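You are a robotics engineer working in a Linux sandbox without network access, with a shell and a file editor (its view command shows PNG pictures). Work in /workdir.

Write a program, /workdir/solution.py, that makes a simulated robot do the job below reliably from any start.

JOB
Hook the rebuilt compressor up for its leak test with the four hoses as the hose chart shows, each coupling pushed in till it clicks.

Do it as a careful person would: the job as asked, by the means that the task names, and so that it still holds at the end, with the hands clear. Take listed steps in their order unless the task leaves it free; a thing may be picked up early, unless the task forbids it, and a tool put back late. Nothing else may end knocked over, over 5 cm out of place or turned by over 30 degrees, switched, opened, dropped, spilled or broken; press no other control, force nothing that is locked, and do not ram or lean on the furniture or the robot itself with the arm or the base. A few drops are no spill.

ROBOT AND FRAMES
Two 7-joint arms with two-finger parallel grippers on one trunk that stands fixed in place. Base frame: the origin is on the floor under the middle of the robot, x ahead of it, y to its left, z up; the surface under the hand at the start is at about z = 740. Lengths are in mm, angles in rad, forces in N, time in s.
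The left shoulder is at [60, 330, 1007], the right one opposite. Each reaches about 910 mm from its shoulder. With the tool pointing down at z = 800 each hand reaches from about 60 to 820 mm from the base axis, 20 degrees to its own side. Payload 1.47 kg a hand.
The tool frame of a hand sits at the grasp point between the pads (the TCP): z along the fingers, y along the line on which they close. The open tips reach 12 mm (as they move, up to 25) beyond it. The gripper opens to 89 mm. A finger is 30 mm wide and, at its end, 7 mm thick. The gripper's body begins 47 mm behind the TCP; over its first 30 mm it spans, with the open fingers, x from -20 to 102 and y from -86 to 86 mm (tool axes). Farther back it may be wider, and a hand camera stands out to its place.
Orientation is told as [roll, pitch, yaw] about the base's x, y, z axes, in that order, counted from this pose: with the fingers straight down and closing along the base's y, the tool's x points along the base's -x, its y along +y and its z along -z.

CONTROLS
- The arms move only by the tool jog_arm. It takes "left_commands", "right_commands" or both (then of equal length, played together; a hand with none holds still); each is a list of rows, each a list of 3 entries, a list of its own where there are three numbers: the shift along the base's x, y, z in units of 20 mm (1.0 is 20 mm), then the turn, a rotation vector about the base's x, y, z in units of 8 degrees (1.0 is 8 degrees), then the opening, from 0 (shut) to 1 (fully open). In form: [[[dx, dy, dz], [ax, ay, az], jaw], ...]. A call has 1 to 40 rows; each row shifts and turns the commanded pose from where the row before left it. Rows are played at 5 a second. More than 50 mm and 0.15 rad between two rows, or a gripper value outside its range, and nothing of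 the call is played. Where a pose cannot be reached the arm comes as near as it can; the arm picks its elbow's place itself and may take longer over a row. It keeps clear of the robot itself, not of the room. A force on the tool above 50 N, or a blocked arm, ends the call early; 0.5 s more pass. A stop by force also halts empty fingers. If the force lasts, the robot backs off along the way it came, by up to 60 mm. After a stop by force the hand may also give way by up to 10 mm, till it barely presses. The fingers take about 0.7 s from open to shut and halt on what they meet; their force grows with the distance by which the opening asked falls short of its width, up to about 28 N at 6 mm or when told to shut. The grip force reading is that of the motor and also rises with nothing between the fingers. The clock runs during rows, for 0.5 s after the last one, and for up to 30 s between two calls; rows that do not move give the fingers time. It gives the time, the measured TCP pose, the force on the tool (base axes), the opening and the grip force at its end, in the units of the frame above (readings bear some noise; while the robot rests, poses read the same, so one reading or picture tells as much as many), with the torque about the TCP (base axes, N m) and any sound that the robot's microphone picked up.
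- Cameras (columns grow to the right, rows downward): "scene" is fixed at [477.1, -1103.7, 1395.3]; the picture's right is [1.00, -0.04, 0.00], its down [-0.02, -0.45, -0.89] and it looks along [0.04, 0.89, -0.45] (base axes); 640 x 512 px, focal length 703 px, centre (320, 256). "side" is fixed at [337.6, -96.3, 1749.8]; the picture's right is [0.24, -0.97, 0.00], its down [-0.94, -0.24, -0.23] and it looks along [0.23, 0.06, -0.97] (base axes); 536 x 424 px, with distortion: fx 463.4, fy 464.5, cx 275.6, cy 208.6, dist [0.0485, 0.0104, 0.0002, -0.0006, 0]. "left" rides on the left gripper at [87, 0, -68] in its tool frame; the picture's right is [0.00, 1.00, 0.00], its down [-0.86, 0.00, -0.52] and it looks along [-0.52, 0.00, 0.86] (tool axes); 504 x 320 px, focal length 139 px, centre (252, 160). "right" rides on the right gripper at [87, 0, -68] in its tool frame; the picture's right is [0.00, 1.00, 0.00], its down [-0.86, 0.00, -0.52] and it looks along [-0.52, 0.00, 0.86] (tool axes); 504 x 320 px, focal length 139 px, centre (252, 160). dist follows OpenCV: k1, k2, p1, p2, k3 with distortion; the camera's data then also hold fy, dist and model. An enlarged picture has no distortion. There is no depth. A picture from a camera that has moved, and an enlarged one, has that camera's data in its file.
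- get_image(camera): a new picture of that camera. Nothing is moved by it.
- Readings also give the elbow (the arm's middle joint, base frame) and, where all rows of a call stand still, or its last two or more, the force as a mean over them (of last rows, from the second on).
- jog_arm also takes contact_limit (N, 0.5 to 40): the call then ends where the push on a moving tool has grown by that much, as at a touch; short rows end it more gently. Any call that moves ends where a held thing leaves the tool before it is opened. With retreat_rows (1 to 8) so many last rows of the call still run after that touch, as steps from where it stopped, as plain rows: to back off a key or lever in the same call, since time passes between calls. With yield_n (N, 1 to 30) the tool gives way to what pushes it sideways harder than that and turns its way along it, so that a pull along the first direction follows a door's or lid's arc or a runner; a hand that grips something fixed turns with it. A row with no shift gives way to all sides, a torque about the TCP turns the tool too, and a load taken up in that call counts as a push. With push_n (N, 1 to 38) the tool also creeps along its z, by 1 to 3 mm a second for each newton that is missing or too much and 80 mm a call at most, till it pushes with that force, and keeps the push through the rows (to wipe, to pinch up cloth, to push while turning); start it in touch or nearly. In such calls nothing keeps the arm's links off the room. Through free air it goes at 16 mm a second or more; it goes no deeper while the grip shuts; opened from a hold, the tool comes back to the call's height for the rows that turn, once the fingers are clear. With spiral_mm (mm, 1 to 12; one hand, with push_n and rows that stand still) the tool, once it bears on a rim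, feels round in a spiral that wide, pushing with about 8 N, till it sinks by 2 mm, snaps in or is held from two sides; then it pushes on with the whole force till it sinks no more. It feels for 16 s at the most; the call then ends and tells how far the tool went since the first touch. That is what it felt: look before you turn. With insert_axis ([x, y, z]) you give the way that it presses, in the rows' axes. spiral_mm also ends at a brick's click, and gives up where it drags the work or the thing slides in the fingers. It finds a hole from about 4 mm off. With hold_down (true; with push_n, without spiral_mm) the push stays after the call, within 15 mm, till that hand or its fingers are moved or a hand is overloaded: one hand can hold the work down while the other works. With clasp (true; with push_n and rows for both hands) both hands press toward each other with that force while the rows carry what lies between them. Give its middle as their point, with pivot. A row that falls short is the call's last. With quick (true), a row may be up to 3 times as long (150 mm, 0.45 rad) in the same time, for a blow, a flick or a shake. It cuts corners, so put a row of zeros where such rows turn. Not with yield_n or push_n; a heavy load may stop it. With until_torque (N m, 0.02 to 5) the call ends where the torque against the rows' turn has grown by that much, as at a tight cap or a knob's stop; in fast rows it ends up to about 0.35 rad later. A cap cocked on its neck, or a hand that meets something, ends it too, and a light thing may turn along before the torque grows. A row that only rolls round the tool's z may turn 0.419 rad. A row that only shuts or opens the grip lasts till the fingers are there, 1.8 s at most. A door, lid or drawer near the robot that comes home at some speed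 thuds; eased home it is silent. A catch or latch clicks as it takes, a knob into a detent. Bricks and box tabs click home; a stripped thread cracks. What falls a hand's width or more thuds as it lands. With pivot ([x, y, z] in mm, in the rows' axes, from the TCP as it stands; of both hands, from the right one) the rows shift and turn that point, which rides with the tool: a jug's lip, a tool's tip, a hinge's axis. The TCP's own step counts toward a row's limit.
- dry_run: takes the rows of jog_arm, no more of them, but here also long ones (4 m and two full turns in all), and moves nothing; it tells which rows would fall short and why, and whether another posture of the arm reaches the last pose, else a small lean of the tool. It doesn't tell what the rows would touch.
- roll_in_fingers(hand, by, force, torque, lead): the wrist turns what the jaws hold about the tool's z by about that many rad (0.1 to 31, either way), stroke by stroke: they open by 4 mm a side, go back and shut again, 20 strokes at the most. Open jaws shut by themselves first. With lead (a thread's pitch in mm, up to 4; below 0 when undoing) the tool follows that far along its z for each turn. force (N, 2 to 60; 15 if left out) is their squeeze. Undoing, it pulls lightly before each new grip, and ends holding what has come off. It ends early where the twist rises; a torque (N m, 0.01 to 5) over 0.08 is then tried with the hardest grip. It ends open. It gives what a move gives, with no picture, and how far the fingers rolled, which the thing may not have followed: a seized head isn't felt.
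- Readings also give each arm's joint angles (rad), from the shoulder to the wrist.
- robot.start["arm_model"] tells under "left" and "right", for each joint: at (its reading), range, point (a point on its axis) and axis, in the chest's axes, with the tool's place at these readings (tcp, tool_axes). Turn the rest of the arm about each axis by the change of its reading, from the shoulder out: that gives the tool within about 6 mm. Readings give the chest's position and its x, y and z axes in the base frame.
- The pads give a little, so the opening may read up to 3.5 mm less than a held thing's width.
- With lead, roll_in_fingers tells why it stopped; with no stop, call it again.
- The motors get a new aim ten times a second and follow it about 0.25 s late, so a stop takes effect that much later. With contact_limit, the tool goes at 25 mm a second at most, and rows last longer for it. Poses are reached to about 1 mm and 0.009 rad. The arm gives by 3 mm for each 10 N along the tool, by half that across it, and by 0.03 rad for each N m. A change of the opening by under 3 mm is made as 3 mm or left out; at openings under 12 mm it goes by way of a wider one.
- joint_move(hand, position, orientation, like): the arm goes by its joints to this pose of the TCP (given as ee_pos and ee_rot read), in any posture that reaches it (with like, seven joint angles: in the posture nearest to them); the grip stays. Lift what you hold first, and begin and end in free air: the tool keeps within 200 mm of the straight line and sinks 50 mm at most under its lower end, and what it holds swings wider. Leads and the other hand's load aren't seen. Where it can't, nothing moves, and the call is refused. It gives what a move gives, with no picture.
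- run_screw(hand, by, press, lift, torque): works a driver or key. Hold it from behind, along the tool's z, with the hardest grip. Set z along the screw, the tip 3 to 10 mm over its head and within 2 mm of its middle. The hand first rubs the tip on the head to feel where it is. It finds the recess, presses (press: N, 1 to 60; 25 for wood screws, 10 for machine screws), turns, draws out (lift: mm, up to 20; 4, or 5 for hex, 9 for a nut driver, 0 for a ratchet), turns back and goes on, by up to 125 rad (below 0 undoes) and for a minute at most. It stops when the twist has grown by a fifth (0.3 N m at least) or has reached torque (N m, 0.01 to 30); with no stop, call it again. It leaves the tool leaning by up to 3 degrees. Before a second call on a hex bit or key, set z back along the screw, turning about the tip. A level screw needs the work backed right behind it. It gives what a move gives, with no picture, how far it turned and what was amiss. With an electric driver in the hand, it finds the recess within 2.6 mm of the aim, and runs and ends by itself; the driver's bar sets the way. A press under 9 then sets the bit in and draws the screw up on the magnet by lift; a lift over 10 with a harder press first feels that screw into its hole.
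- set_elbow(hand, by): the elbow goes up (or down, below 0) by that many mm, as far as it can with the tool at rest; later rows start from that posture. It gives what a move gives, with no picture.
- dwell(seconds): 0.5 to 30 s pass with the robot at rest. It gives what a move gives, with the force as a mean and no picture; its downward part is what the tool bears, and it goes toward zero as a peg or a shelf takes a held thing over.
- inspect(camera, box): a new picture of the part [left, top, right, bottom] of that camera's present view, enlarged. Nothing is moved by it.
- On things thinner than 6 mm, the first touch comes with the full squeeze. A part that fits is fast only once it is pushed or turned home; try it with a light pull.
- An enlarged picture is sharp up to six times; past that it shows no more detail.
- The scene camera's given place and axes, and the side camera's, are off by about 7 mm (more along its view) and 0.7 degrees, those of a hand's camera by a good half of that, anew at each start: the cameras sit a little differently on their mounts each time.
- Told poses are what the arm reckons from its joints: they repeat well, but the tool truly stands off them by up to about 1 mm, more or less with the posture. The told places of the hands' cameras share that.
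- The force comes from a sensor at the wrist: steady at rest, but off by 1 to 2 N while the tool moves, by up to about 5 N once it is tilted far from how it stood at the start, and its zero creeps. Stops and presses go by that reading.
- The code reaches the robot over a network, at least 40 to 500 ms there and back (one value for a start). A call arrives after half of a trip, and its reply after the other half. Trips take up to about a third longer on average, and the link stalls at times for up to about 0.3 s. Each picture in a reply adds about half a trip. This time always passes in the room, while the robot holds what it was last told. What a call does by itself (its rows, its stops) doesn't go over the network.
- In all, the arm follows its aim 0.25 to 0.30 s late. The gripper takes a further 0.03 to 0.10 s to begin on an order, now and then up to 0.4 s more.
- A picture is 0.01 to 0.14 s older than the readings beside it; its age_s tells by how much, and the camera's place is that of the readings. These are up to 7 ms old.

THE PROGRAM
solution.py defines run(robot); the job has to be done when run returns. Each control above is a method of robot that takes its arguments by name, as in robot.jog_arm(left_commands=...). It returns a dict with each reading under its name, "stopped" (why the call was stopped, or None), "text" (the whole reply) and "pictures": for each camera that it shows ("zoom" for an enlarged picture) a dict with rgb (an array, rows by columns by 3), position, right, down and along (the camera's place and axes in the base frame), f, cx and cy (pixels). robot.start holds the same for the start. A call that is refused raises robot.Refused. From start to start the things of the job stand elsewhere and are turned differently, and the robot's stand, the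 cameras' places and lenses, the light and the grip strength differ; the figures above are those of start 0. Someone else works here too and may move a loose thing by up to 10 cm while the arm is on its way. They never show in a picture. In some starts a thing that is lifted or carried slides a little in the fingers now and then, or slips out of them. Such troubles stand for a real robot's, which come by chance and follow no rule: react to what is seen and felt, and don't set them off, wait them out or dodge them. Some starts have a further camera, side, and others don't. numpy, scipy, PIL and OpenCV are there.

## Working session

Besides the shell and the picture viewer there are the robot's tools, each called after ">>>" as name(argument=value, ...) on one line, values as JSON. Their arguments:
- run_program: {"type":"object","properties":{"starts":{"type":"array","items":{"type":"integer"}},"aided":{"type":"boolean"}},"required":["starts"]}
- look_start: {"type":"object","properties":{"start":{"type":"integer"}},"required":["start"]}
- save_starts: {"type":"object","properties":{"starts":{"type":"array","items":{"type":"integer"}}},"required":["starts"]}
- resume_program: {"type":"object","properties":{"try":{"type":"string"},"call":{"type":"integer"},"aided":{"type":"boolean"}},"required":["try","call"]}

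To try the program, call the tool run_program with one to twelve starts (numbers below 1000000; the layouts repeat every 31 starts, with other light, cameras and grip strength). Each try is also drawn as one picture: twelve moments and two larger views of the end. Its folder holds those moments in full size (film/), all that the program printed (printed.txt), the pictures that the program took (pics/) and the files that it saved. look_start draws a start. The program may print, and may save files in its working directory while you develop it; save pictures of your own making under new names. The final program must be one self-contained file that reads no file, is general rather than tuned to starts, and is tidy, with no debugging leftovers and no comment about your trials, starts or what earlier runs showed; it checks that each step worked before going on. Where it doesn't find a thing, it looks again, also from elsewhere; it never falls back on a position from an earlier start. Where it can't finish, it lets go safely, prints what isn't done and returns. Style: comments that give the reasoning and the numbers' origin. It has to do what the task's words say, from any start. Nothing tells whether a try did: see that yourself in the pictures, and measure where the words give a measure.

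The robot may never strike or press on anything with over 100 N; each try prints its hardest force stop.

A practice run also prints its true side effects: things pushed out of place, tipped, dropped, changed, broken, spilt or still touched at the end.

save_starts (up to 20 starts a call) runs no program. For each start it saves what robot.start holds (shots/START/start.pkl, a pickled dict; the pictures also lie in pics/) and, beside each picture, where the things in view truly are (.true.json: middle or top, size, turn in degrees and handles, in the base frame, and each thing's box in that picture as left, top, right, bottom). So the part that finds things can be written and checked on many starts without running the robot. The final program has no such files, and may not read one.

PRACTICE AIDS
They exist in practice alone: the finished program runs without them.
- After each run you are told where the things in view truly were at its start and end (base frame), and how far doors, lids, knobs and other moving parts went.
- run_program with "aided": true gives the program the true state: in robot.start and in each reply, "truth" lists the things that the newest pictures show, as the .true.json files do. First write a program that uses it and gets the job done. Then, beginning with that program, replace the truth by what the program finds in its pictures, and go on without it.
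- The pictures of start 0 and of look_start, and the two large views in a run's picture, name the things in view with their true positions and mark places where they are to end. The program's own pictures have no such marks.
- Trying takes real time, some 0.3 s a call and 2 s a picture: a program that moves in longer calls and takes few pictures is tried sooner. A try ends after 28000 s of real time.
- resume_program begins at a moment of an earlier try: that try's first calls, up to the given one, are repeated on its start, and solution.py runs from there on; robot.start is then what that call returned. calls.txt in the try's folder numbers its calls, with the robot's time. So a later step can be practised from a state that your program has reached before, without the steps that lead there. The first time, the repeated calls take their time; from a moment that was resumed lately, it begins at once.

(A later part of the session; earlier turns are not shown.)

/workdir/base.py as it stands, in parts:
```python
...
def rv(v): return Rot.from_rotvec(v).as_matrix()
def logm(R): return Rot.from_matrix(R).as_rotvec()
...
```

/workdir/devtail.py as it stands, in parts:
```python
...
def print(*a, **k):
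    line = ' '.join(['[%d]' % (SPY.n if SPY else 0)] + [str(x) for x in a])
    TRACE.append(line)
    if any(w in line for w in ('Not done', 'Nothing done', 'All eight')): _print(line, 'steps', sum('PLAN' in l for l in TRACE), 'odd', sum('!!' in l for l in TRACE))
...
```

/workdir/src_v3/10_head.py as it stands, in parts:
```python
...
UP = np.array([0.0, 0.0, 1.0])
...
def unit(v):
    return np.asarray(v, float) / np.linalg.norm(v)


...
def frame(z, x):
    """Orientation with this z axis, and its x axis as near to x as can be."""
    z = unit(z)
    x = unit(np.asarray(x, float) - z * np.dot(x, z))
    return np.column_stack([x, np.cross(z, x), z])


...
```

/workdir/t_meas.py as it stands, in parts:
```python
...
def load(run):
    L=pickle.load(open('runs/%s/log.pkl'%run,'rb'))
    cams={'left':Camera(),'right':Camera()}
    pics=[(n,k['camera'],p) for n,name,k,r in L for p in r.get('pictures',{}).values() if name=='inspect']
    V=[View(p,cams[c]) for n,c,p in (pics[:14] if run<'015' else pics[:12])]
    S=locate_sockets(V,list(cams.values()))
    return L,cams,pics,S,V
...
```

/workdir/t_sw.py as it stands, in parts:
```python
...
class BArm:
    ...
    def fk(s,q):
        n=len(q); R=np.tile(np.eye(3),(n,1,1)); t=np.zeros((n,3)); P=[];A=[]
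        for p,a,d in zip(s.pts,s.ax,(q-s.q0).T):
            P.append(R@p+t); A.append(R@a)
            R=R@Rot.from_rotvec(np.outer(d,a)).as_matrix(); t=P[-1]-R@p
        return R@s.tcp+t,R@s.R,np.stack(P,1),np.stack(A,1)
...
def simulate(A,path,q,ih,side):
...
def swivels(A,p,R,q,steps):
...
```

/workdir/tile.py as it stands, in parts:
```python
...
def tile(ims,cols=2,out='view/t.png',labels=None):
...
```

```bash
cd /workdir && cat > t_sw7.py <<'E'
from t_sw import *
st=pickle.load(open('shots/0/start.pkl','rb')); A={h:BArm(st,h) for h in('left','right')}
PL=pickle.load(open('plans.pkl','rb'))
def proj(a,like,p,R):
    q=np.array([like],float)
    for it in range(40):   # nearest posture to like
        x,Q,P,Ax=a.fk(q); e=np.r_[(p-x[0])/300,logm(R@Q[0].T)]
        J=np.concatenate([np.cross(Ax,x[:,None]-P)/300,Ax],2)[0].T
        pin=J.T@np.linalg.inv(J@J.T+1e-3*np.eye(6)); n=np.linalg.svd(J)[2][-1]
        dq=pin@e+0.5*n*(n@(like-q[0])); dq*=min(1,0.3/np.abs(dq).max()); q=np.clip(q+dq,a.lim[:,0],a.lim[:,1])
        if np.abs(dq).max()<1e-3: break
    return q[0],np.abs(e).max()
def mix(a,b,t): return a[0]+t*(b[0]-a[0]), rv(t*logm(b[1]@a[1].T))@a[1]
def dev(a,q0,q1):
    x=a.fk(q0+np.outer(np.linspace(0,1,11),q1-q0))[0]; d=unit(x[-1]-x[0]); r=x-x[0]
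    return np.linalg.norm(r-np.outer(np.clip(r@d,0,np.linalg.norm(r[-1])),d),axis=1).max()
def go(pl,NOM,N):
    a=A[pl['h']]; side=1 if pl['h']=='left' else -1; path=pl['path']; ih=pl['ih']
    M=simulate(a,path[:ih-2],pl['q0'][None],ih-3,side); q0=q=M['q'][0]
    worst=0; err=0; jump=0
    for i in range(1,N+1):
        like=q+(NOM-q)/(N+1-i) if REL else q0+(NOM-q0)*i/N
        q1,e=proj(a,like,*mix(path[ih-3],path[ih-2],i/N)); worst=max(worst,dev(a,q,q1)); err=max(err,e); jump=max(jump,np.abs(q1-q).max()); q=q1
    M2=simulate(a,path[ih-2:-1],q[None],2,side)
    return [M['lim'][0],M['inw'][0],worst,err,jump,M2['lim'][0],M2['inw'][0],M2['W'][0]-815+path[ih][0][2],M2['E'][0][2],M2['q4'][0]],q0,M2['q'][0]
if __name__=='__main__':
  for REL in(0,1):
    for N in(4,):
        R=[go(pl,np.array([-0.3,1.3,1.1,2.0,0.2,-1.4,-1.1]),N) for pl in PL]; X=np.array([r[0] for r in R])
        print(REL,N,'lim inw dev err jump | lim inw W Ez q4'); print(np.percentile(X,[0,2,10,50,90,98,100],axis=0))
  for pl,r in zip(PL,R):
    if r[0][2]>45 or r[0][5]<0.03 or r[0][6]<130: print(pl['run'],pl['h'],pl['sock'],np.array(r[0]),r[1],r[2])
E
python3 t_sw7.py | cut -c1-220 | head -70
```

```text
0 4 lim inw dev err jump | lim inw W Ez q4
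[[  -0.67   33.29    2.63    0.      0.2    -0.27   87.41  832.38  939.46    1.41]
 [  -0.04   37.07   13.74    0.      0.79   -0.26  161.19  835.56  973.78    1.66]
 [   0.15  149.51   30.44    0.      1.01   -0.25  164.45  837.11  976.28    1.69]
 [   0.56  254.21   82.05    0.      1.68   -0.15  362.66  851.19 1023.41    2.45]
 [   0.7   387.86  312.7     0.09    2.31    0.22  527.78  948.71 1079.58    2.85]
 [   0.72  457.27  473.63    0.1     3.09    0.24  537.58  954.05 1080.82    2.94]
 [   0.73  497.57  592.73    0.28    3.21    0.27  562.83  955.99 1082.24    2.94]]
1 4 lim inw dev err jump | lim inw W Ez q4
[[  -0.67   33.29    2.89    0.      0.26   -0.27   87.41  832.38  939.46    1.41]
 [  -0.04   37.07   15.19    0.      0.75   -0.26  161.19  835.56  973.78    1.66]
 [   0.15  149.51   36.21    0.      0.92   -0.25  164.45  837.11  976.28    1.69]
 [   0.56  254.21   88.41    0.      1.4    -0.15  362.66  851.19 1023.41    2.45]
 [   0.7   387.86  313.84    0.09    2.6     0.22  527.78  948.71 1079.58    2.85]
 [   0.72  457.27  473.7     0.1     2.98    0.24  537.58  954.05 1080.82    2.94]
 [   0.73  497.57  587.6     0.28    3.19    0.27  562.83  955.99 1082.24    2.94]]
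6_10 left GAS [   0.7   180.53  114.96    0.09    2.32   -0.24  309.92  839.78 1015.72    2.29] [ 0.71  0.66 -0.13  1.56  0.43  0.8   1.91] [-0.08  1.45  1.04  1.77  0.29 -1.5  -1.02]
6_10 left N2 [   0.52  389.2   195.25    0.03    1.52   -0.13  399.71  858.55 1040.32    2.58] [ 2.11 -0.46 -2.25  2.56 -0.06 -0.42 -1.21] [-0.39  1.37  1.06  2.05  0.2  -1.46 -1.03]
6_10 left HIGH [  0.68 243.43  27.19   0.03   0.76  -0.21 163.97 850.7  975.54   1.68] [ 0.76  0.31 -0.64  2.18 -0.04  0.65 -1.79] [ 0.44  1.6   1.1   1.06  0.42 -1.36 -1.19]
6_10 right D [   0.01  341.07   88.41    0.      1.2     0.23  536.24  951.28 1075.8     2.85] [ 0.31 -0.41 -0.4   2.96 -0.91  0.3   0.11] [-0.98  1.29  1.31  2.34  0.19 -1.24 -1.25]
6_10 right VAC [  0.68 210.4   68.35   0.07   1.12  -0.24 216.63 846.61 994.43   1.91] [ 0.66  0.48 -0.16  1.79 -0.15  1.04 -0.86] [ 0.24  1.53  1.07  1.38  0.38 -1.45 -1.11]
6_10 left INLET [   0.47  265.08  100.11    0.      2.5     0.11  500.85  894.4  1069.53    2.83] [ 0.99  0.16 -1.16  2.4   0.44  0.7  -1.62] [-0.79  1.28  1.13  2.27  0.11 -1.32 -1.08]
6_10 left LOW [  0.69 221.39  54.23   0.07   0.98  -0.24 215.5  844.22 992.59   1.91] [ 0.6   0.53 -0.26  1.75 -0.15  1.   -1.04] [ 0.24  1.53  1.07  1.37  0.38 -1.45 -1.11]
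6_10 right S [   0.11  292.05   56.52    0.      1.26    0.11  503.9   949.96 1080.03    2.79] [-0.51  0.58  0.33  1.67 -2.94 -0.58  1.55] [-0.83  1.27  1.29  2.29  0.24 -1.32 -1.22]
6_11 left GAS [   0.71  179.69  118.5     0.09    2.32   -0.24  310.54  836.86 1014.28    2.3 ] [ 0.75  0.61 -0.14  1.65  0.44  0.8   1.78] [-0.09  1.45  1.03  1.77  0.28 -1.5  -1.02]
6_11 left N2 [   0.47  391.38  208.37    0.03    1.47   -0.13  399.07  857.7  1040.03    2.57] [ 1.88 -0.62 -2.05  2.27 -0.21  0.21 -1.32] [-0.39  1.37  1.05  2.04  0.19 -1.47 -1.03]
6_11 right VAC [  0.48 358.22  39.31   0.06   0.91  -0.24 213.81 843.61 990.68   1.91] [ 1.61 -0.11 -1.52  2.49 -0.52  0.73 -1.21] [ 0.25  1.54  1.07  1.35  0.37 -1.43 -1.11]
6_11 left INLET [   0.5   321.61   80.      0.      1.11    0.1   499.61  895.55 1070.29    2.82] [ 0.42 -0.14 -0.41  2.61 -0.09  0.66 -0.35] [-0.79  1.28  1.13  2.27  0.11 -1.32 -1.09]
6_11 right D [   0.68  269.66   63.86    0.      2.12    0.24  536.59  954.03 1075.88    2.85] [ 0.53  0.17 -0.2   2.26 -0.25  0.83 -0.97] [-0.99  1.29  1.32  2.34  0.2  -1.23 -1.26]
6_11 right HIGH [   0.57  208.3   289.2     0.09    2.97   -0.25  306.6   836.67 1013.55    2.28] [ 0.26  0.89  0.77  1.41 -1.23  1.54  2.32] [-0.07  1.46  1.03  1.75  0.28 -1.5  -1.02]
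6_11 right S [   0.52  284.2    77.19    0.      1.08    0.08  503.83  948.04 1079.71    2.78] [ 0.37  0.22 -0.29  2.3  -0.64  0.4  -0.8 ] [-0.82  1.27  1.29  2.31  0.24 -1.35 -1.21]
6_11 left LOW [  0.16  76.25 526.24   0.06   2.66  -0.24 218.75 844.61 992.69   1.93] [-1.64 -0.88  2.13  1.88 -2.12  0.18  2.71] [ 0.23  1.53  1.07  1.38  0.37 -1.44 -1.11]
6_12 left HIGH [  0.72 174.66  64.64   0.07   1.    -0.24 217.21 841.56 991.81   1.92] [ 1.15  0.47 -0.84  2.04  0.14  0.93 -1.15] [ 0.23  1.54  1.07  1.39  0.37 -1.45 -1.1 ]
6_12 left LOW [   0.69  258.88   36.58    0.1     0.93   -0.26  261.68  837.67 1003.65    2.11] [ 0.59  0.32 -0.5   2.12 -0.16  0.82 -1.16] [ 0.08  1.49  1.05  1.59  0.34 -1.49 -1.05]
6_12 right S [   0.19  350.56   95.35    0.      1.32   -0.02  466.09  946.03 1080.25    2.7 ] [ 1.46 -0.13 -1.49  2.69 -0.34  0.06 -0.71] [-0.67  1.27  1.27  2.23  0.28 -1.39 -1.18]
6_12 right GAS [  0.67 208.53  49.31   0.     1.18  -0.16  87.41 856.59 939.5    1.41] [ 0.61  0.62 -0.26  1.61 -0.13  1.03 -1.13] [ 0.82  1.7   0.96  0.43  0.64 -1.12 -1.3 ]
6_12 left N2 [   0.24  373.38  244.62    0.      1.5    -0.06  439.76  855.09 1044.26    2.69] [ 1.89 -0.62 -2.15  2.45 -0.13 -0.29 -1.36] [-0.53  1.35  1.04  2.14  0.13 -1.43 -1.02]
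6_12 left VAC [   0.6   255.9   214.39    0.1     2.93   -0.25  307.51  832.38 1012.63    2.29] [ 0.18  0.49  0.58  1.99 -0.11  0.56  2.37] [-0.07  1.46  1.02  1.77  0.27 -1.51 -1.01]
6_12 left INLET [   0.48  387.97  123.87    0.      1.98    0.23  529.71  893.96 1072.83    2.9 ] [ 1.56 -0.14 -1.84  2.44  0.01  0.64 -1.39] [-0.93  1.27  1.12  2.32  0.04 -1.23 -1.09]
6_12 right D [   0.    238.38   89.34    0.      1.36    0.1   503.34  947.39 1079.05    2.78] [-2.7  -0.76  2.35  1.56 -2.61 -0.72  1.46] [-0.82  1.27  1.29  2.29  0.24 -1.33 -1.21]
6_13 left HIGH [  0.67 179.53  55.83   0.07   1.01  -0.24 217.24 844.26 993.52   1.92] [ 1.34  0.44 -1.18  2.27  0.19  0.79 -1.47] [ 0.23  1.53  1.07  1.39  0.38 -1.45 -1.1 ]
6_13 right D [   0.22  488.9   108.66    0.      1.52    0.09  502.82  948.09 1079.15    2.78] [ 1.37 -0.61 -1.62  2.55 -1.24  0.45 -0.28] [-0.82  1.27  1.29  2.29  0.24 -1.34 -1.21]
6_13 left GAS [   0.67  217.59  174.53    0.08    2.75   -0.21  352.07  835.58 1022.45    2.44] [ 0.37  0.71  0.41  1.55 -0.07  0.78  2.19] [-0.22  1.42  1.02  1.91  0.22 -1.5  -1.  ]
6_13 left N2 [   0.3   389.58  171.83    0.      1.34   -0.05  440.84  856.78 1044.81    2.7 ] [ 1.64 -0.57 -1.94  2.44 -0.28  0.14 -1.19] [-0.54  1.35  1.04  2.14  0.13 -1.43 -1.02]
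6_13 left LOW [   0.69  221.24   35.96    0.09    0.86   -0.26  262.59  839.01 1004.34    2.11] [ 0.62  0.54 -0.35  1.77 -0.12  0.93 -1.28] [ 0.08  1.49  1.05  1.59  0.33 -1.49 -1.05]
6_13 right S [   0.21  358.77  101.39    0.      1.4    -0.04  464.24  947.72 1080.84    2.69] [ 2.21 -0.15 -2.19  2.56  0.2   0.05 -1.21] [-0.66  1.26  1.27  2.22  0.29 -1.4  -1.18]
6_13 right VAC [  0.68 232.48  86.86   0.03   1.15  -0.22 163.11 848.18 974.67   1.68] [ 0.69  0.26 -0.07  2.13 -0.24  0.92 -0.79] [ 0.44  1.6   1.1   1.06  0.42 -1.37 -1.18]
6_13 left INLET [   0.43  266.71  113.54    0.      2.76    0.23  529.66  894.81 1072.64    2.9 ] [ 1.29  0.11 -1.54  2.47  0.39  0.67 -1.62] [-0.93  1.27  1.12  2.31  0.04 -1.23 -1.09]
6_14 left HIGH [  0.71 174.16  66.3    0.     1.05  -0.12  89.26 858.3  939.46   1.42] [ 1.11  0.52 -0.89  2.01  0.15  0.89 -1.36] [ 0.81  1.7   0.98  0.44  0.62 -1.13 -1.29]
6_14 right VAC [   0.6   187.36   66.32    0.09    1.03   -0.26  260.82  842.37 1005.43    2.1 ] [ 1.63  0.26 -1.2   2.37  0.02  0.76 -1.23] [ 0.08  1.49  1.05  1.58  0.35 -1.48 -1.06]
6_14 left INLET [   0.31  301.66   72.69    0.      1.37    0.01  462.8   897.64 1065.81    2.72] [ 0.81 -0.15 -0.79  2.62  0.01  0.56 -0.95] [-0.64  1.29  1.14  2.21  0.19 -1.39 -1.09]
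6_14 left N2 [   0.68  249.4    47.4     0.08    0.96   -0.2   354.82  858.52 1036.38    2.44] [ 0.68  0.27 -0.44  2.16 -0.2   0.83 -1.14] [-0.24  1.38  1.06  1.94  0.26 -1.5  -1.02]
6_14 right GAS [  0.26 297.79   6.09   0.07   0.39  -0.25 215.06 846.8  993.13   1.9 ] [-0.2   0.29  0.62  2.55  0.2  -0.35 -0.71] [ 0.24  1.53  1.08  1.37  0.39 -1.44 -1.11]
6_14 right S [   0.69  252.26   98.49    0.      1.41    0.24  538.34  952.69 1076.63    2.85] [ 0.62  0.32 -0.46  2.1  -0.23  0.87 -1.08] [-1.    1.29  1.32  2.35  0.2  -1.24 -1.26]
6_14 right D [  -0.03  211.22  185.02    0.      1.32    0.27  562.83  955.04 1073.56    2.89] [-3.03 -0.82  2.25  1.63 -1.98 -1.    0.66] [-1.14  1.3   1.33  2.36  0.16 -1.12 -1.29]
6_2 left HIGH [   0.7   192.17   62.05    0.09    1.05   -0.25  263.61  840.83 1006.18    2.11] [ 1.29  0.35 -1.05  2.26  0.04  0.81 -1.25] [ 0.07  1.48  1.05  1.61  0.34 -1.49 -1.05]
6_2 right D [   0.13  332.89   94.4     0.      1.26   -0.05  461.07  945.47 1080.75    2.68] [ 1.62  0.   -1.57  2.68  0.11  0.08 -1.1 ] [-0.65  1.26  1.27  2.22  0.29 -1.41 -1.17]
6_2 left GAS [   0.36  249.02  262.09    0.04    2.9    -0.14  398.1   836.38 1028.06    2.59] [ 0.1   0.85  0.91  1.64 -1.48  1.41  2.5 ] [-0.38  1.4   1.01  2.02  0.15 -1.47 -0.99]
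6_2 left VAC [   0.67  228.73  173.07    0.08    2.72   -0.21  353.69  836.28 1022.28    2.45] [0.4  0.57 0.27 1.74 0.11 0.72 2.04] [-0.23  1.43  1.02  1.91  0.22 -1.5  -1.  ]
6_2 left INLET [   0.46  394.9   178.83    0.      1.51    0.22  528.02  893.24 1074.95    2.94] [ 1.43 -0.66 -1.84  2.33 -0.78  0.48 -1.33] [-1.08  1.26  1.11  2.33 -0.03 -1.13 -1.09]
6_2 right S [   0.68  224.91   66.45    0.      1.19   -0.15  421.97  945.94 1079.96    2.57] [ 0.44  0.68  0.06  1.48 -0.33  1.14 -0.94] [-0.5   1.26  1.26  2.14  0.34 -1.47 -1.16]
6_2 left LOW [   0.31   88.12  409.43    0.09    1.9    -0.24  308.63  836.59 1013.85    2.29] [-1.86 -0.85  2.29  2.34  0.08 -0.73  0.44] [-0.08  1.46  1.03  1.77  0.27 -1.5  -1.02]
6_3 left GAS [   0.51  254.21  116.15    0.04    1.62   -0.14  397.3   837.05 1029.19    2.58] [ 0.91  0.04 -0.36  2.43  0.34  0.77  1.  ] [-0.38  1.4   1.01  2.02  0.16 -1.48 -1.  ]
6_3 left N2 [   0.68  394.06  199.17    0.      1.68    0.04  478.61  857.88 1053.52    2.8 ] [ 1.64 -0.61 -1.97  2.17 -0.3   0.69 -1.29] [-0.68  1.32  1.03  2.21  0.07 -1.36 -1.02]
6_3 left HIGH [   0.65  258.72   24.07    0.09    1.13   -0.26  262.61  839.9  1005.15    2.11] [ 0.73  0.35 -0.85  2.24  0.03  0.55 -2.05] [ 0.08  1.49  1.05  1.6   0.34 -1.49 -1.05]
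6_3 right D [   0.05  325.78   67.17    0.      1.09   -0.04  464.06  946.53 1080.51    2.69] [ 0.08 -0.23 -0.01  2.87 -0.52  0.11 -0.21] [-0.66  1.26  1.27  2.22  0.29 -1.4  -1.18]
6_3 left LOW [   0.69  239.     21.07    0.1     0.85   -0.25  307.71  836.21 1014.79    2.29] [ 0.56  0.49 -0.38  1.85 -0.13  0.87 -1.33] [-0.08  1.45  1.03  1.77  0.28 -1.51 -1.02]
6_3 right S [   0.38  192.96  114.15    0.      1.14   -0.14  420.06  945.48 1080.04    2.57] [-1.97 -0.34  2.1   2.68 -0.26 -0.43 -0.4 ] [-0.49  1.26  1.25  2.13  0.34 -1.46 -1.16]
6_3 left VAC [   0.68  188.1   158.08    0.08    2.69   -0.2   354.41  837.39 1022.83    2.45] [0.61 0.68 0.05 1.53 0.24 0.78 2.13] [-0.23  1.42  1.02  1.91  0.23 -1.5  -1.01]
6_3 left INLET [   0.39  395.57  114.6     0.      1.94    0.22  527.62  892.3  1074.66    2.94] [ 0.99 -0.22 -1.38  2.54 -0.17  0.61 -1.2 ] [-1.07  1.26  1.11  2.33 -0.03 -1.13 -1.08]Traceback (most recent call last):
  File "/workdir/t_sw7.py", line 32, in <module>
    if r[0][2]>45 or r[0][5]<0.03 or r[0][6]<130: print(pl['run'],pl['h'],pl['sock'],np.array(r[0]),r[1],r[2])
                                                  ~~~~~^^^^^^^^^^^^^^^^^^^^^^^^^^^^^^^^^^^^^^^^^^^^^^^^^^^^^^^
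BrokenPipeError: [Errno 32] Broken pipe
```

```bash
cd /workdir && cat > t_sw8.py <<'E'
from t_sw import *
import itertools
from multiprocessing import Pool
st=pickle.load(open('shots/0/start.pkl','rb')); A={h:BArm(st,h) for h in('left','right')}
PL=[p for p in pickle.load(open('plans.pkl','rb'))]
def step(s,q,p,Rt,it=3):
    for i in range(it):
        x,Q,P,Ax=s.fk(q); e=np.concatenate([(p-x)/300,Rot.from_matrix(Rt@Q.transpose(0,2,1)).as_rotvec()],1)
        J=np.concatenate([np.cross(Ax,x[:,None]-P)/300,Ax],2)
        for k in range(2):
            dq=(J@np.linalg.solve(J.transpose(0,2,1)@J+1e-3*np.eye(6),e[...,None]))[...,0]
            J=J*~(((q<=s.lim[:,0]+1e-6)&(dq<0))|((q>=s.lim[:,1]-1e-6)&(dq>0)))[...,None]
        dq*=np.minimum(1,0.25/np.abs(dq).max(1,keepdims=True).clip(1e-9))
        q=np.clip(q+dq,s.lim[:,0],s.lim[:,1])
    return q,P,np.abs(e).max(1)
def sim(a,paths,q,side,marks):
    # paths: list over waypoints of (p[n,3],R[n,3,3])
    n=len(q); M=dict(inw=np.full(n,999.),err=np.zeros(n),low=np.full(n,9999.),q4=np.zeros(n))
    for i,((p0,Ra),(p1,Rb)) in enumerate(zip(paths,paths[1:]),1):
        w=Rot.from_matrix(Rb@Ra.transpose(0,2,1)).as_rotvec(); m=int(max(np.linalg.norm(p1-p0,axis=1).max()/25,np.linalg.norm(w,axis=1).max()/0.08))+1
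        for t in np.arange(1,m+1)/m:
            q,P,e=step(a,q,p0+t*(p1-p0),Rot.from_rotvec(t*w).as_matrix()@Ra)
            M['inw']=np.minimum(M['inw'],side*P[:,3,1]); M['err']=np.maximum(M['err'],e); M['low']=np.minimum(M['low'],P[:,3,2]); M['q4']=np.maximum(M['q4'],q[:,3])
        if i in marks: M['q'+marks[i]]=q; M['P'+marks[i]]=P
    return M
def pitched(d,yaw=0):
    t=np.radians(d); return rv(UP*np.radians(yaw))@frame([np.sin(t),0,-np.cos(t)],[np.cos(t),0,np.sin(t)])
def norm(pl):
    p=pl['path']; ih=pl['ih']; return [p[0],p[1],p[2],p[3],p[ih-4],p[ih-3],p[ih-2],p[ih-1],p[ih],p[ih+1],p[ih+2]]
def run(mod):
    out=[]
    for h in A:
        side=1 if h=='left' else -1; pls=[p for p in PL if p['h']==h]
        paths=[mod(norm(p),side) for p in pls]; n=len(paths[0])
        W=[(np.array([p[i][0] for p in paths]),np.array([p[i][1] for p in paths])) for i in range(n)]
        M=sim(A[h],W[:-1],np.array([p['q0'] for p in pls]),side,{n-3:'i',4:'g'})
        M['W']=M['Pi'][:,5,2]; M['pl']=np.array(pls); out.append(M)
    return {k:np.concatenate([m[k] for m in out]) for k in out[0]}
def report(M): 
    q=M['qi']; return 'inward %3d short %3d lowW %3d lowE %3d q4 %3d | neg %3d flip- %3d flip+ %3d'%((M['inw']<110).sum(),(M['err']>0.05).sum(),(M['W']<835).sum(),(M['low']<880).sum(),(M['q4']>2.9).sum(),(q[:,5]<0).sum(),((q[:,5]>0)&(q[:,4]<0)).sum(),((q[:,5]>0)&(q[:,4]>0)).sum())
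def via(args):
    def mod(p,side):
        if args is None: return p
        pitch,yaw,pitch2=args
        lifted,before=p[5],p[6]
        return p[:6]+[(lifted[0]+0.4*(before[0]-lifted[0]),pitched(pitch,yaw*side)),(lifted[0]+0.8*(before[0]-lifted[0]),pitched(pitch2,yaw*side))]+p[6:]
    return args,report(run(mod))
if __name__=='__main__':
    for a,r in Pool(2).imap(via,[None]+list(itertools.product((25,45),(-30,0,25,45,65),(70,)))): print(a,r)
E
time python3 t_sw8.py
```

```text
None inward  83 short   7 lowW  37 lowE   5 q4  24 | neg 133 flip-  46 flip+  18
(25, -30, 70) inward  73 short  62 lowW  42 lowE   2 q4  24 | neg 120 flip-  20 flip+  57
(25, 0, 70) inward  75 short  18 lowW  35 lowE   0 q4  24 | neg 103 flip-  87 flip+   7
(25, 25, 70) inward  88 short  23 lowW  13 lowE   2 q4  24 | neg  64 flip- 130 flip+   3
(25, 45, 70) inward  98 short  31 lowW  10 lowE   5 q4  24 | neg  69 flip- 127 flip+   1
(25, 65, 70) inward 110 short  41 lowW   7 lowE   6 q4  24 | neg  69 flip- 127 flip+   1
(45, -30, 70) inward  58 short  58 lowW  20 lowE   4 q4  24 | neg 129 flip-  27 flip+  41
(45, 0, 70) inward  84 short   7 lowW  31 lowE   3 q4  26 | neg 131 flip-  51 flip+  15
(45, 25, 70) inward  93 short   9 lowW  21 lowE   5 q4  25 | neg 103 flip-  90 flip+   4
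(45, 45, 70) inward  98 short  23 lowW  14 lowE   7 q4  24 | neg  92 flip- 104 flip+   1
(45, 65, 70) inward 110 short  41 lowW  12 lowE   8 q4  24 | neg  87 flip- 109 flip+   1
real	0m3.764s
user	0m6.672s
sys	0m0.071s
```

```bash
cd /workdir && cat > t_sw9.py <<'E'
from t_sw8 import *
def swivel(P,side):
    S=np.array([60,330*side,1007.]); d=P[:,5]-S; d/=np.linalg.norm(d,axis=1)[:,None]
    up=UP-d*d[:,2:3]; up/=np.linalg.norm(up,axis=1)[:,None]; out=np.cross(up,d)*side; e=P[:,3]-S
    return np.degrees(np.arctan2((e*out).sum(1),(e*up).sum(1)))
HQ={h:swivels(A[h],*[p for p in PL if p['h']==h][0]['path'][0],[p for p in PL if p['h']==h][0]['q0'],6) for h in A}
def run2(args):
    k,v=args
    def mod(p,side):
        if v is None: return p
        lifted,before=p[5],p[6]
        return p[:6]+[(lifted[0]+0.4*(before[0]-lifted[0]),pitched(v[0],v[1]*side))]+p[6:]
    out=[]
    for h in A:
        side=1 if h=='left' else -1; pls=[p for p in PL if p['h']==h]
        sw=swivel(A[h].fk(HQ[h])[2],side); q0=HQ[h][np.abs(sw-k).argmin()]
        paths=[mod(norm(p),side) for p in pls]; n=len(paths[0])
        W=[(np.array([p[i][0] for p in paths]),np.array([p[i][1] for p in paths])) for i in range(n)]
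        M=sim(A[h],W[:-1],np.tile(q0,(len(pls),1)),side,{n-3:'i',4:'g'})
        M['W']=M['Pi'][:,5,2]; M['sw']=swivel(M['Pi'],side); M['swg']=swivel(M['Pg'],side); out.append(M)
    M={k:np.concatenate([m[k] for m in out]) for k in out[0]}
    return args,'sw',np.percentile(M['sw'],[0,5,25,50,75,100]).round(),'grasp',np.percentile(M['swg'],[0,50,100]).round(),'<-60: %d'%(M['sw']<-60).sum(),report(M)[11:],q0
if __name__=='__main__':
    for r in Pool(2).imap(run2,list(itertools.product((0,20,40,60,80),(None,(20,0),(25,30))))): print(*r[:-1],r[-1] if r[0][1] is None else '')
E
time python3 t_sw9.py
```

```text
(0, None) sw [-113.  -86.  -64.   -6.    8.   77.] grasp [-72.   1.  43.] <-60: 53 short  19 lowW  26 lowE   6 q4  26 | neg  91 flip-  57 flip+  49 [-0.29 -0.7  -0.01  2.49  0.17  0.89 -0.38]
(0, (20, 0)) sw [-144.  -90.  -45.   -7.    9.   55.] grasp [-72.   1.  43.] <-60: 33 short   6 lowW  19 lowE   3 q4  26 | neg  89 flip-  92 flip+  16 
(0, (25, 30)) sw [-144.  -82.  -40.   -6.    4.   65.] grasp [-72.   1.  43.] <-60: 36 short  14 lowW  16 lowE   3 q4  26 | neg  74 flip- 117 flip+   6 
(20, None) sw [-113.  -90.  -76.  -11.   33.  111.] grasp [-78.  -3.  43.] <-60: 63 short   8 lowW  32 lowE   4 q4  27 | neg 137 flip-  37 flip+  23 [ 0.07 -0.74 -0.29  2.5  -0.13  0.88 -0.14]
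(20, (20, 0)) sw [-106.  -89.  -68.  -15.    3.   69.] grasp [-78.  -3.  43.] <-60: 55 short  10 lowW  12 lowE   0 q4  27 | neg  97 flip-  89 flip+  11 
(20, (25, 30)) sw [-104.  -95.  -64.   -9.    3.   94.] grasp [-78.  -3.  43.] <-60: 52 short  19 lowW  12 lowE   0 q4  27 | neg  67 flip- 124 flip+   6 
(40, None) sw [-116. -100.  -49.   -3.   33.  113.] grasp [-90.  -4.  59.] <-60: 47 short  12 lowW  52 lowE   8 q4  19 | neg 135 flip-  45 flip+  17 [ 0.41 -0.85 -0.54  2.48 -0.45  0.96  0.11]
(40, (20, 0)) sw [-115.  -93.  -68.  -13.   10.   94.] grasp [-90.  -4.  59.] <-60: 53 short  14 lowW  30 lowE   0 q4  19 | neg 107 flip-  85 flip+   5 
(40, (25, 30)) sw [-113.  -86.  -59.  -11.    6.   96.] grasp [-90.  -4.  59.] <-60: 48 short  12 lowW  19 lowE   1 q4  19 | neg  80 flip- 115 flip+   2 
(60, None) sw [-116.  -90.  -20.   26.   66.  112.] grasp [-56.  27.  88.] <-60: 24 short   5 lowW  30 lowE   7 q4  15 | neg  65 flip- 130 flip+   2 [ 0.75 -1.03 -0.71  2.44 -0.75  1.13  0.35]
(60, (20, 0)) sw [-101.  -89.  -46.    5.   47.  103.] grasp [-56.  27.  88.] <-60: 42 short   9 lowW  30 lowE   0 q4  15 | neg  55 flip- 141 flip+   1 
(60, (25, 30)) sw [-117.  -88.  -48.    5.   41.   96.] grasp [-56.  27.  88.] <-60: 44 short  11 lowW  25 lowE   1 q4  15 | neg  54 flip- 142 flip+   1 
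(80, None) sw [-116.  -74.   46.   68.   90.  114.] grasp [-63.  57. 111.] <-60: 18 short   7 lowW   4 lowE  39 q4  15 | neg  19 flip- 178 flip+   0 [ 1.07 -1.29 -0.76  2.41 -1.02  1.41  0.55]
(80, (20, 0)) sw [-116.  -61.   38.   55.   73.  112.] grasp [-63.  57. 111.] <-60: 11 short   5 lowW   8 lowE   5 q4  15 | neg  16 flip- 181 flip+   0 
(80, (25, 30)) sw [-110.  -74.   35.   50.   66.  112.] grasp [-63.  57. 111.] <-60: 15 short   6 lowW   2 lowE   1 q4  15 | neg  16 flip- 181 flip+   0 
real	0m4.664s
user	0m8.445s
sys	0m0.034s
```

```bash
cd /workdir && cat > t_sw10.py <<'E'
from t_sw9 import *
HQ={h:swivels(A[h],*[p for p in PL if p['h']==h][0]['path'][0],[p for p in PL if p['h']==h][0]['q0'],2) for h in A}
def run3(k,atover=False):
    out=[]
    for h in A:
        side=1 if h=='left' else -1; pls=[p for p in PL if p['h']==h]
        sw=swivel(A[h].fk(HQ[h])[2],side); q0=HQ[h][np.abs(sw-k).argmin()]
        paths=[norm(p) for p in pls]; n=len(paths[0])
        W=[(np.array([p[i][0] for p in paths]),np.array([p[i][1] for p in paths])) for i in range(n)]
        M=sim(A[h],W[:-1],np.tile(q0,(len(pls),1)),side,{n-3:'i',4:'g',1:'o'})
        M['W']=M['Pi'][:,5,2]; M['sw']=swivel(M['Pi'],side); M['swg']=swivel(M['Pg'],side); M['swo']=swivel(M['Po'],side); M['pl']=np.array(pls); out.append(M)
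    return {k:np.concatenate([m[k] for m in out]) for k in out[0]},q0
if __name__=='__main__':
  for k in(70,90,100,80):
    M,q0=run3(k); print(k,np.percentile(M['sw'],[0,5,25,50,75,100]).round(),(M['sw']<-60).sum(),report(M)[11:],q0,np.percentile(M['low'],[0,5,50]).round())
  for i in np.nonzero((M['sw']<-40)|(M['err']>0.05))[0][:24]:
    p=M['pl'][i]; g=norm(p)[4]; print(p['h'][0],p['sock'],g[0].round()[:2],'x',g[1][:,0].round(1),'sw %d %d %d'%(M['swo'][i],M['swg'][i],M['sw'][i]),M['qg'][i,4:].round(1),M['qi'][i,4:].round(1),'%.2f'%M['err'][i])
E
time python3 t_sw10.py
```

```text
70 [-116.  -91.   10.   52.   77.  114.] 20 short   2 lowW   5 lowE  20 q4  15 | neg  29 flip- 167 flip+   1 [ 0.91 -1.15 -0.75  2.42 -0.89  1.26  0.46] [ 867.  870. 1048.]
90 [-116.  -69.   51.   74.   97.  114.] 15 short   6 lowW   0 lowE  50 q4  15 | neg  14 flip- 183 flip+   0 [ 1.17 -1.38 -0.76  2.39 -1.09  1.52  0.6 ] [ 866.  869. 1007.]
100 [-116.   -9.   60.   76.  106.  114.] 9 short   5 lowW   0 lowE  54 q4  15 | neg   8 flip- 189 flip+   0 [ 1.27 -1.47 -0.74  2.38 -1.16  1.64  0.65] [865. 868. 978.]
80 [-116.  -78.   45.   65.   85.  114.] 17 short   3 lowW   6 lowE  31 q4  15 | neg  19 flip- 178 flip+   0 [ 1.01 -1.24 -0.76  2.41 -0.98  1.36  0.52] [ 867.  870. 1042.]
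l GAS [575. -70.] x [-0.   1.  -0.3] sw -15 -27 -78 [1.  0.9 1.6] [ 0.3 -0.6  1.3] 0.00
l GAS [544. -72.] x [ 0.1  1.  -0.3] sw -9 -25 -78 [0.9 0.9 1.5] [ 0.3 -0.6  1.3] 0.00
l VAC [467. -73.] x [-0.   1.  -0.3] sw 2 -11 -103 [0.7 0.6 1.8] [-0.3 -0.6  2.1] 0.00
l GAS [ 538. -116.] x [ 0.1  1.  -0.3] sw -14 -24 -81 [0.9 0.9 1.6] [ 0.2 -0.7  1.4] 0.00
l VAC [535. -60.] x [ 0.1  1.  -0.2] sw -2 -25 -77 [0.9 0.8 1.5] [ 0.3 -0.7  1.3] 0.00
l VAC [562. -97.] x [-0.1  1.  -0.3] sw -10 -39 -62 [1.1 1.  1.7] [ 0.4 -0.8  1. ] 0.00
l GAS [619. -60.] x [0.5 0.7 0.5] sw -5 -59 -103 [-1.1 -0.3  3.1] [-0.6 -0.8  2.3] 0.02
l GAS [606.  -6.] x [ 0.   1.  -0.3] sw -18 -31 -57 [1.  1.  1.5] [ 0.3 -0.9  0.9] 0.00
l VAC [592. -95.] x [-0.2  1.  -0.3] sw -22 -28 -76 [0.9 0.9 1.9] [ 0.2 -0.7  1.3] 0.00
l VAC [ 465. -109.] x [ 0.1  1.  -0.3] sw 3 -19 -83 [0.9 0.7 1.6] [ 0.1 -0.7  1.5] 0.00
l GAS [612. -53.] x [ 0.1  1.  -0.3] sw -26 -34 -55 [1.  1.  1.5] [ 0.3 -0.9  0.8] 0.00
l GAS [599.   6.] x [ 0.1  1.  -0.3] sw -19 -34 -49 [1.1 1.  1.3] [ 0.4 -0.9  0.7] 0.00
l VAC [447. -56.] x [ 0.2  1.  -0.3] sw 12 -19 -79 [0.9 0.7 1.4] [ 0.2 -0.7  1.4] 0.00
l VAC [426. -95.] x [ 0.1  1.  -0.3] sw 7 -14 -97 [0.8 0.6 1.6] [-0.1 -0.7  1.8] 0.00
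l GAS [647. -98.] x [0. 1. 0.] sw -26 -56 -115 [-0.2 -0.   3.1] [-0.3 -0.7  2.3] 0.07
l VAC [562. -97.] x [-0.1  1.  -0.2] sw -10 -38 -64 [1.1 1.  1.7] [ 0.4 -0.8  1. ] 0.00
r GAS [ 613. -146.] x [-0.   1.  -0.3] sw 43 49 91 [-1.2  1.4 -0.6] [-3.1  1.5  1.7] 0.24
r VAC [ 404. -172.] x [ 0.3  0.9 -0.3] sw 25 -21 -65 [ 0.3  0.8 -0.9] [ 1.1 -0.3  0.4] 0.00
r VAC [512. -65.] x [0.5 0.8 0.4] sw 26 -10 -75 [-0.3 -0.1 -0. ] [ 0.7 -0.3  0.9] 0.00
r HIGH [657. -76.] x [ 0.3 -0.   1. ] sw 33 39 38 [-2.7  1.2  2.3] [-2.7  1.2  2.4] 0.10
r N2 [ 540. -132.] x [ 0.6 -0.8  0.3] sw -9 -21 -62 [0.1 1.1 1.4] [-1.1  0.2  2.4] 0.00
r HIGH [515.  80.] x [-0.  -1.  -0.3] sw -2 -15 -94 [0.8 0.7 1.7] [-0.  -0.7  1.8] 0.00
real	0m3.086s
user	0m3.166s
sys	0m0.063s
```

View /workdir/start0/pics/000_scene.png

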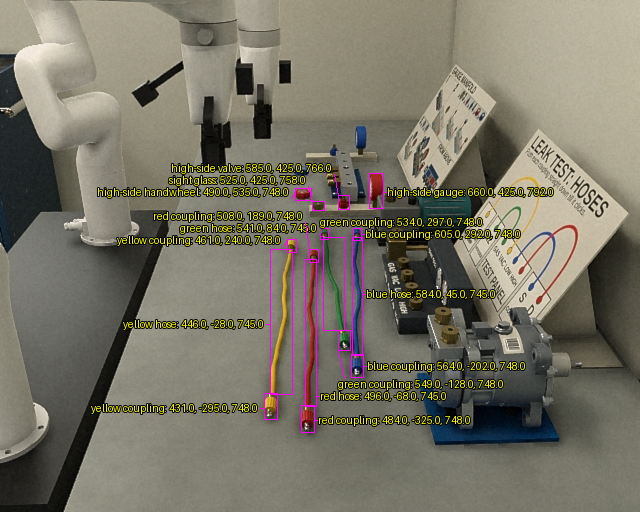

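```bash
cd /workdir && cat > t_sw11.py <<'E'
from t_sw9 import *
from t_sw7 import proj
def like_for(base,p,R,side):
    q=np.array(base,float)
    az=side*np.arctan2(p[1]-330*side,p[0]-60)
    q[0]+=az
    x=R[:,0]; yaw=side*np.arctan2(x[1],x[0])
    q[6]+=yaw-az
    q[6]=(q[6]+np.pi)%(2*np.pi)-np.pi
    return q
def run4(base):
    out=[]
    for h in A:
        side=1 if h=='left' else -1; pls=[p for p in PL if p['h']==h]
        paths=[norm(p)[1:] for p in pls]; n=len(paths[0])
        S=[proj(A[h],like_for(base,*p[0],side),*p[0]) for p in paths]; Q=np.array([s[0] for s in S])
        W=[(np.array([p[i][0] for p in paths]),np.array([p[i][1] for p in paths])) for i in range(n)]
        M=sim(A[h],W[:-1],Q,side,{n-3:'i',3:'g'}); M['qo']=Q; M['e0']=np.array([s[1] for s in S])
        M['W']=M['Pi'][:,5,2]; M['sw']=swivel(M['Pi'],side); M['swg']=swivel(M['Pg'],side); M['swo']=swivel(A[h].fk(Q)[2],side); M['pl']=np.array(pls); out.append(M)
    return {k:np.concatenate([m[k] for m in out]) for k in out[0]}
if __name__=='__main__':
  for base in ([0.6,-0.9,-0.8,2.3,-0.6,1.3,0.3],[0.9,-1.15,-0.9,2.3,-0.9,1.5,0.3],[1.2,-1.0,-1.2,2.2,-0.9,1.6,0.0],[1.3,-1.3,-1.1,2.2,-1.2,1.7,0.3]):
    M=run4(base); pc=lambda x:np.percentile(x,[0,5,50,95,100]).round()
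    print(base,'over',pc(M['swo']),'grasp',pc(M['swg']),'ins',pc(M['sw']),(M['sw']<-60).sum(),(M['e0']>.01).sum(),report(M)[11:],pc(M['low']))
  for i in np.nonzero((M['sw']<0)|(M['err']>0.05))[0][:14]:
    p=M['pl'][i]; g=norm(p)[4]; print(p['h'][0],p['sock'],g[0].round()[:2],'x',g[1][:,0].round(1),'sw %d %d %d'%(M['swo'][i],M['swg'][i],M['sw'][i]),M['qo'][i].round(1),M['qi'][i,4:].round(1),'%.2f'%M['err'][i])
E
time python3 t_sw11.py; python3 -c "
import pickle,numpy as np
st=pickle.load(open('/workdir/shots/0/start.pkl','rb'))
for h in('left','right'): print(np.array(st['arm_model'][h]['axis']).round(1).tolist(),st['arm_model'][h]['at'])"
```

```text
[0.6, -0.9, -0.8, 2.3, -0.6, 1.3, 0.3] over [-48.  -2.   8.  55.  81.] grasp [-72. -21.  -3.  36.  90.] ins [-113.  -87.   -6.   44.  112.] 47 0 short   6 lowW  34 lowE   4 q4  20 | neg 126 flip-  57 flip+  14 [ 851.  932. 1151. 1218. 1261.]
[0.9, -1.15, -0.9, 2.3, -0.9, 1.5, 0.3] over [-47.  -3.  21.  79. 100.] grasp [-70. -22.  -3.  75. 105.] ins [-116.  -95.   -5.  106.  114.] 43 1 short  11 lowW  40 lowE  13 q4  15 | neg  79 flip- 106 flip+  12 [ 853.  877. 1068. 1216. 1256.]
[1.2, -1.0, -1.2, 2.2, -0.9, 1.6, 0.0] over [-43.  -6.  30.  80. 105.] grasp [-67. -26.  21.  75. 110.] ins [-116. -100.   24.  109.  114.] 41 1 short  15 lowW  42 lowE  14 q4  15 | neg  77 flip- 108 flip+  12 [ 867.  876. 1040. 1206. 1251.]
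[1.3, -1.3, -1.1, 2.2, -1.2, 1.7, 0.3] over [ -9.  -3.  56. 101. 113.] grasp [-56. -19.  56. 103. 114.] ins [-117.  -89.   65.  112.  114.] 19 1 short   7 lowW  17 lowE  35 q4  15 | neg  31 flip- 165 flip+   1 [ 861.  869. 1025. 1184. 1237.]
l GAS [575. -70.] x [-0.   1.  -0.3] sw -3 -8 -106 [ 1.   0.2 -0.3  1.7  0.3  1.2  2.1] [-0.4 -0.6  2.3] 0.00
l GAS [544. -72.] x [ 0.1  1.  -0.3] sw -2 -9 -102 [ 1.   0.1 -0.4  1.7  0.3  1.2  2. ] [-0.3 -0.6  2.1] 0.00
l VAC [467. -73.] x [-0.   1.  -0.3] sw 1 -7 -116 [ 1.2 -0.1 -0.4  1.9  0.1  1.2  2.4] [-0.5 -0.6  2.5] 0.00
l GAS [ 538. -116.] x [ 0.1  1.  -0.3] sw -3 -5 -115 [ 1.   0.2 -0.2  1.6  0.2  1.2  2.1] [-0.3 -0.7  2.3] 0.00
l GAS [596.  12.] x [0.3 0.7 0.7] sw -2 -15 -5 [ 1.3  0.1 -0.4  1.9 -0.8  1.3  2.1] [-2.7  0.9  3.1] 0.01
l HIGH [512. 153.] x [ 0.1 -1.  -0.3] sw 3 -18 -48 [ 1.3 -0.1 -0.7  1.9 -0.2  1.5 -0.8] [ 1.3 -0.5  0. ] 0.00
l VAC [658.  71.] x [0.3 0.  0.9] sw 29 -37 -18 [ 1.8 -0.6 -0.9  2.5 -1.8  1.3  2. ] [-2.4  0.7  3.1] 0.00
l N2 [608. 448.] x [ 0.5 -0.7  0.5] sw 106 108 111 [ 1.3 -1.7 -1.   2.3 -1.6  1.3 -0.4] [-3.1  0.9  1.1] 0.07
l VAC [592. -95.] x [-0.2  1.  -0.3] sw -3 -4 -116 [ 0.9  0.3 -0.2  1.5  0.2  1.2  2.4] [-0.4 -0.7  2.4] 0.00
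l VAC [ 465. -109.] x [ 0.1  1.  -0.3] sw 1 -11 -98 [ 1.2 -0.1 -0.4  1.9  0.2  1.1  2.1] [-0.1 -0.7  1.9] 0.00
l N2 [645. 459.] x [ 0.4 -0.8  0.5] sw 109 110 111 [ 1.3 -1.7 -1.1  2.2 -1.5  1.3 -0.6] [-3.1  0.9  1.1] 0.07
l LOW [503. 112.] x [ 0.1 -1.  -0.3] sw 0 -15 -69 [ 1.2  0.  -0.5  1.8 -0.2  1.5 -0.7] [ 1.  -0.3  0.6] 0.00
l HIGH [504. 150.] x [-0.1 -1.  -0.3] sw 10 -20 -42 [ 1.5 -0.2 -0.8  1.9 -0.4  1.5 -0.9] [ 1.8 -0.6 -0.6] 0.00
l HIGH [513. 148.] x [ 0.1 -1.  -0.3] sw 3 -18 -92 [ 1.3 -0.1 -0.7  1.9 -0.2  1.5 -0.8] [1.3 0.  0.6] 0.00
[[0.0, 0.0, -1.0], [0.6, 0.8, 0.0], [0.3, -0.2, -0.9], [0.4, 0.9, -0.1], [-0.9, 0.4, 0.3], [0.4, 0.9, 0.0], [-0.0, -0.0, 1.0]] [0.66218, -0.36268, -0.28187, 2.23507, -0.1042, 1.25734, -2.71102]
[[0.0, 0.0, 1.0], [-0.9, 0.5, 0.0], [-0.2, -0.4, 0.9], [-0.6, 0.8, 0.2], [0.8, 0.6, -0.1], [-0.7, 0.8, 0.0], [-0.0, -0.0, -1.0]] [1.03446, -0.45134, -0.37682, 2.10434, -0.16109, 1.46381, -2.43142]
real	0m5.264s
user	0m5.100s
sys	0m0.076s
```

```bash
cd /workdir && cat > t_sw12.py <<'E'
from t_sw9 import *
def solve(a,p,R,k,side,q=None):
    if q is None:
        x=R[:,0]; q=np.array([0.9,-0.6,-1.0,2.2,-0.9,1.4,side*np.arctan2(x[1],x[0])+0.3])
    def err(Q):
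        x,Rr,P,_=a.fk(Q); return np.c_[(p-x)/300,Rot.from_matrix(R@Rr.transpose(0,2,1)).as_rotvec(),np.radians(k-swivel(P,side))]
    for i in range(40):
        E=err(q+np.r_[np.zeros((1,7)),1e-4*np.eye(7)]); J=(E[1:]-E[0]).T/1e-4
        dq=-np.linalg.solve(J.T@J+1e-3*np.eye(7),J.T@E[0]); q=q+dq*min(1,0.4/np.abs(dq).max())
        if np.abs(E[0]).max()<1e-3: break
    q[6]=(q[6]+np.pi)%(2*np.pi)-np.pi
    return q,max(np.abs(E[0]).max(),(np.abs(q-a.lim.mean(1))-np.ptp(a.lim,axis=1)/2).max())
def run5(k,mod=lambda p,side:p):
    out=[]
    for h in A:
        side=1 if h=='left' else -1; pls=[p for p in PL if p['h']==h]
        paths=[mod(norm(p),side)[1:] for p in pls]; n=len(paths[0])
        S=[solve(A[h],*p[0],k,side) for p in paths]; Q=np.array([s[0] for s in S])
        W=[(np.array([p[i][0] for p in paths]),np.array([p[i][1] for p in paths])) for i in range(n)]
        M=sim(A[h],W[:-1],Q,side,{n-3:'i',3:'g'}); M['qo']=Q; M['e0']=np.array([s[1] for s in S])
        M['W']=M['Pi'][:,5,2]; M['sw']=swivel(M['Pi'],side); M['swg']=swivel(M['Pg'],side); M['swo']=swivel(A[h].fk(Q)[2],side); M['pl']=np.array(pls); out.append(M)
    return {k:np.concatenate([m[k] for m in out]) for k in out[0]}
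if __name__=='__main__':
  R={}
  for k in (30,40,50,60,70,80,90):
    R[k]=M=run5(k); pc=lambda x:np.percentile(x,[0,5,50,95,100]).round()
    print(k,'grasp',pc(M['swg']),'ins',pc(M['sw']),(M['sw']<-40).sum(),(M['e0']>.01).sum(),report(M)[11:],pc(M['low']))
  good=np.array([(M['sw']>-30)&(M['err']<0.03)&(M['W']>835)&(M['low']>930)&(M['e0']<.01) for M in R.values()])
  print(good.sum(1),'any',good.any(0).sum(),'of',good.shape[1])
  for i in np.nonzero(~good.any(0))[0][:14]:
    p=M['pl'][i]; g=norm(p)[4]; print(p['h'][0],p['sock'],g[0].round()[:2],'x',g[1][:,0].round(1),[(int(M['sw'][i]),int(M['low'][i]),round(float(M['err'][i]),2)) for M in list(R.values())[::2]])
E
time python3 t_sw12.py
```

```text
30 grasp [-38. -22.  26.  54.  95.] ins [-101.  -74.   35.   71.  112.] 18 2 short  16 lowW  13 lowE   2 q4  22 | neg  85 flip- 104 flip+   8 [ 877.  959. 1133. 1211. 1259.]
40 grasp [-20.   3.  35.  54. 102.] ins [-77. -17.  46.  75. 113.] 6 1 short  17 lowW   2 lowE   2 q4  21 | neg  67 flip- 126 flip+   4 [ 877.  979. 1122. 1199. 1240.]
50 grasp [  4.  18.  48.  56. 102.] ins [-49.   7.  50.  81. 112.] 2 1 short   8 lowW   2 lowE   2 q4  16 | neg  52 flip- 145 flip+   0 [ 877.  998. 1107. 1186. 1225.]
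60 grasp [10. 40. 59. 64. 93.] ins [-40.  29.  65.  92. 112.] 1 1 short   7 lowW   5 lowE   1 q4  15 | neg  23 flip- 174 flip+   0 [ 877.  963. 1065. 1150. 1181.]
70 grasp [51. 59. 70. 74. 93.] ins [ 10.  38.  76. 102. 110.] 0 3 short   6 lowW   0 lowE   1 q4  15 | neg   0 flip- 197 flip+   0 [ 878.  913. 1009. 1069. 1135.]
80 grasp [61. 74. 80. 85. 93.] ins [ 10.  43.  85. 112. 114.] 0 4 short   6 lowW   0 lowE  18 q4  15 | neg   0 flip- 197 flip+   0 [ 866.  874.  964. 1036. 1094.]
90 grasp [ 61.  84.  90.  96. 104.] ins [ 12.  48.  88. 114. 114.] 0 7 short   9 lowW   0 lowE  58 q4  15 | neg   0 flip- 197 flip+   0 [ 866.  869.  922. 1002. 1094.]
[142 168 183 182 170 133  86] any 191 of 197
l HIGH [550. 239.] x [ 0.  -1.  -0.3] [(91, 951, 0.03), (91, 951, 0.03), (91, 891, 0.24), (91, 891, 0.24)]
l GAS [613. -68.] x [0.4 0.7 0.6] [(59, 953, 0.1), (59, 953, 0.1), (59, 953, 0.1), (59, 953, 0.1)]
l GAS [647. -98.] x [0. 1. 0.] [(10, 981, 0.29), (10, 981, 0.29), (10, 981, 0.29), (65, 917, 0.05)]
r HIGH [591. -19.] x [ 0.4 -0.7  0.7] [(62, 994, 0.2), (62, 973, 0.16), (62, 1004, 0.17), (63, 985, 0.21)]
r GAS [ 613. -146.] x [-0.   1.  -0.3] [(91, 891, 0.24), (91, 891, 0.24), (91, 891, 0.24), (91, 891, 0.24)]
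r N2 [ 540. -132.] x [ 0.6 -0.8  0.3] [(103, 916, 0.14), (103, 916, 0.14), (103, 916, 0.14), (103, 916, 0.14)]
real	0m7.363s
user	0m6.685s
sys	0m0.096s
```

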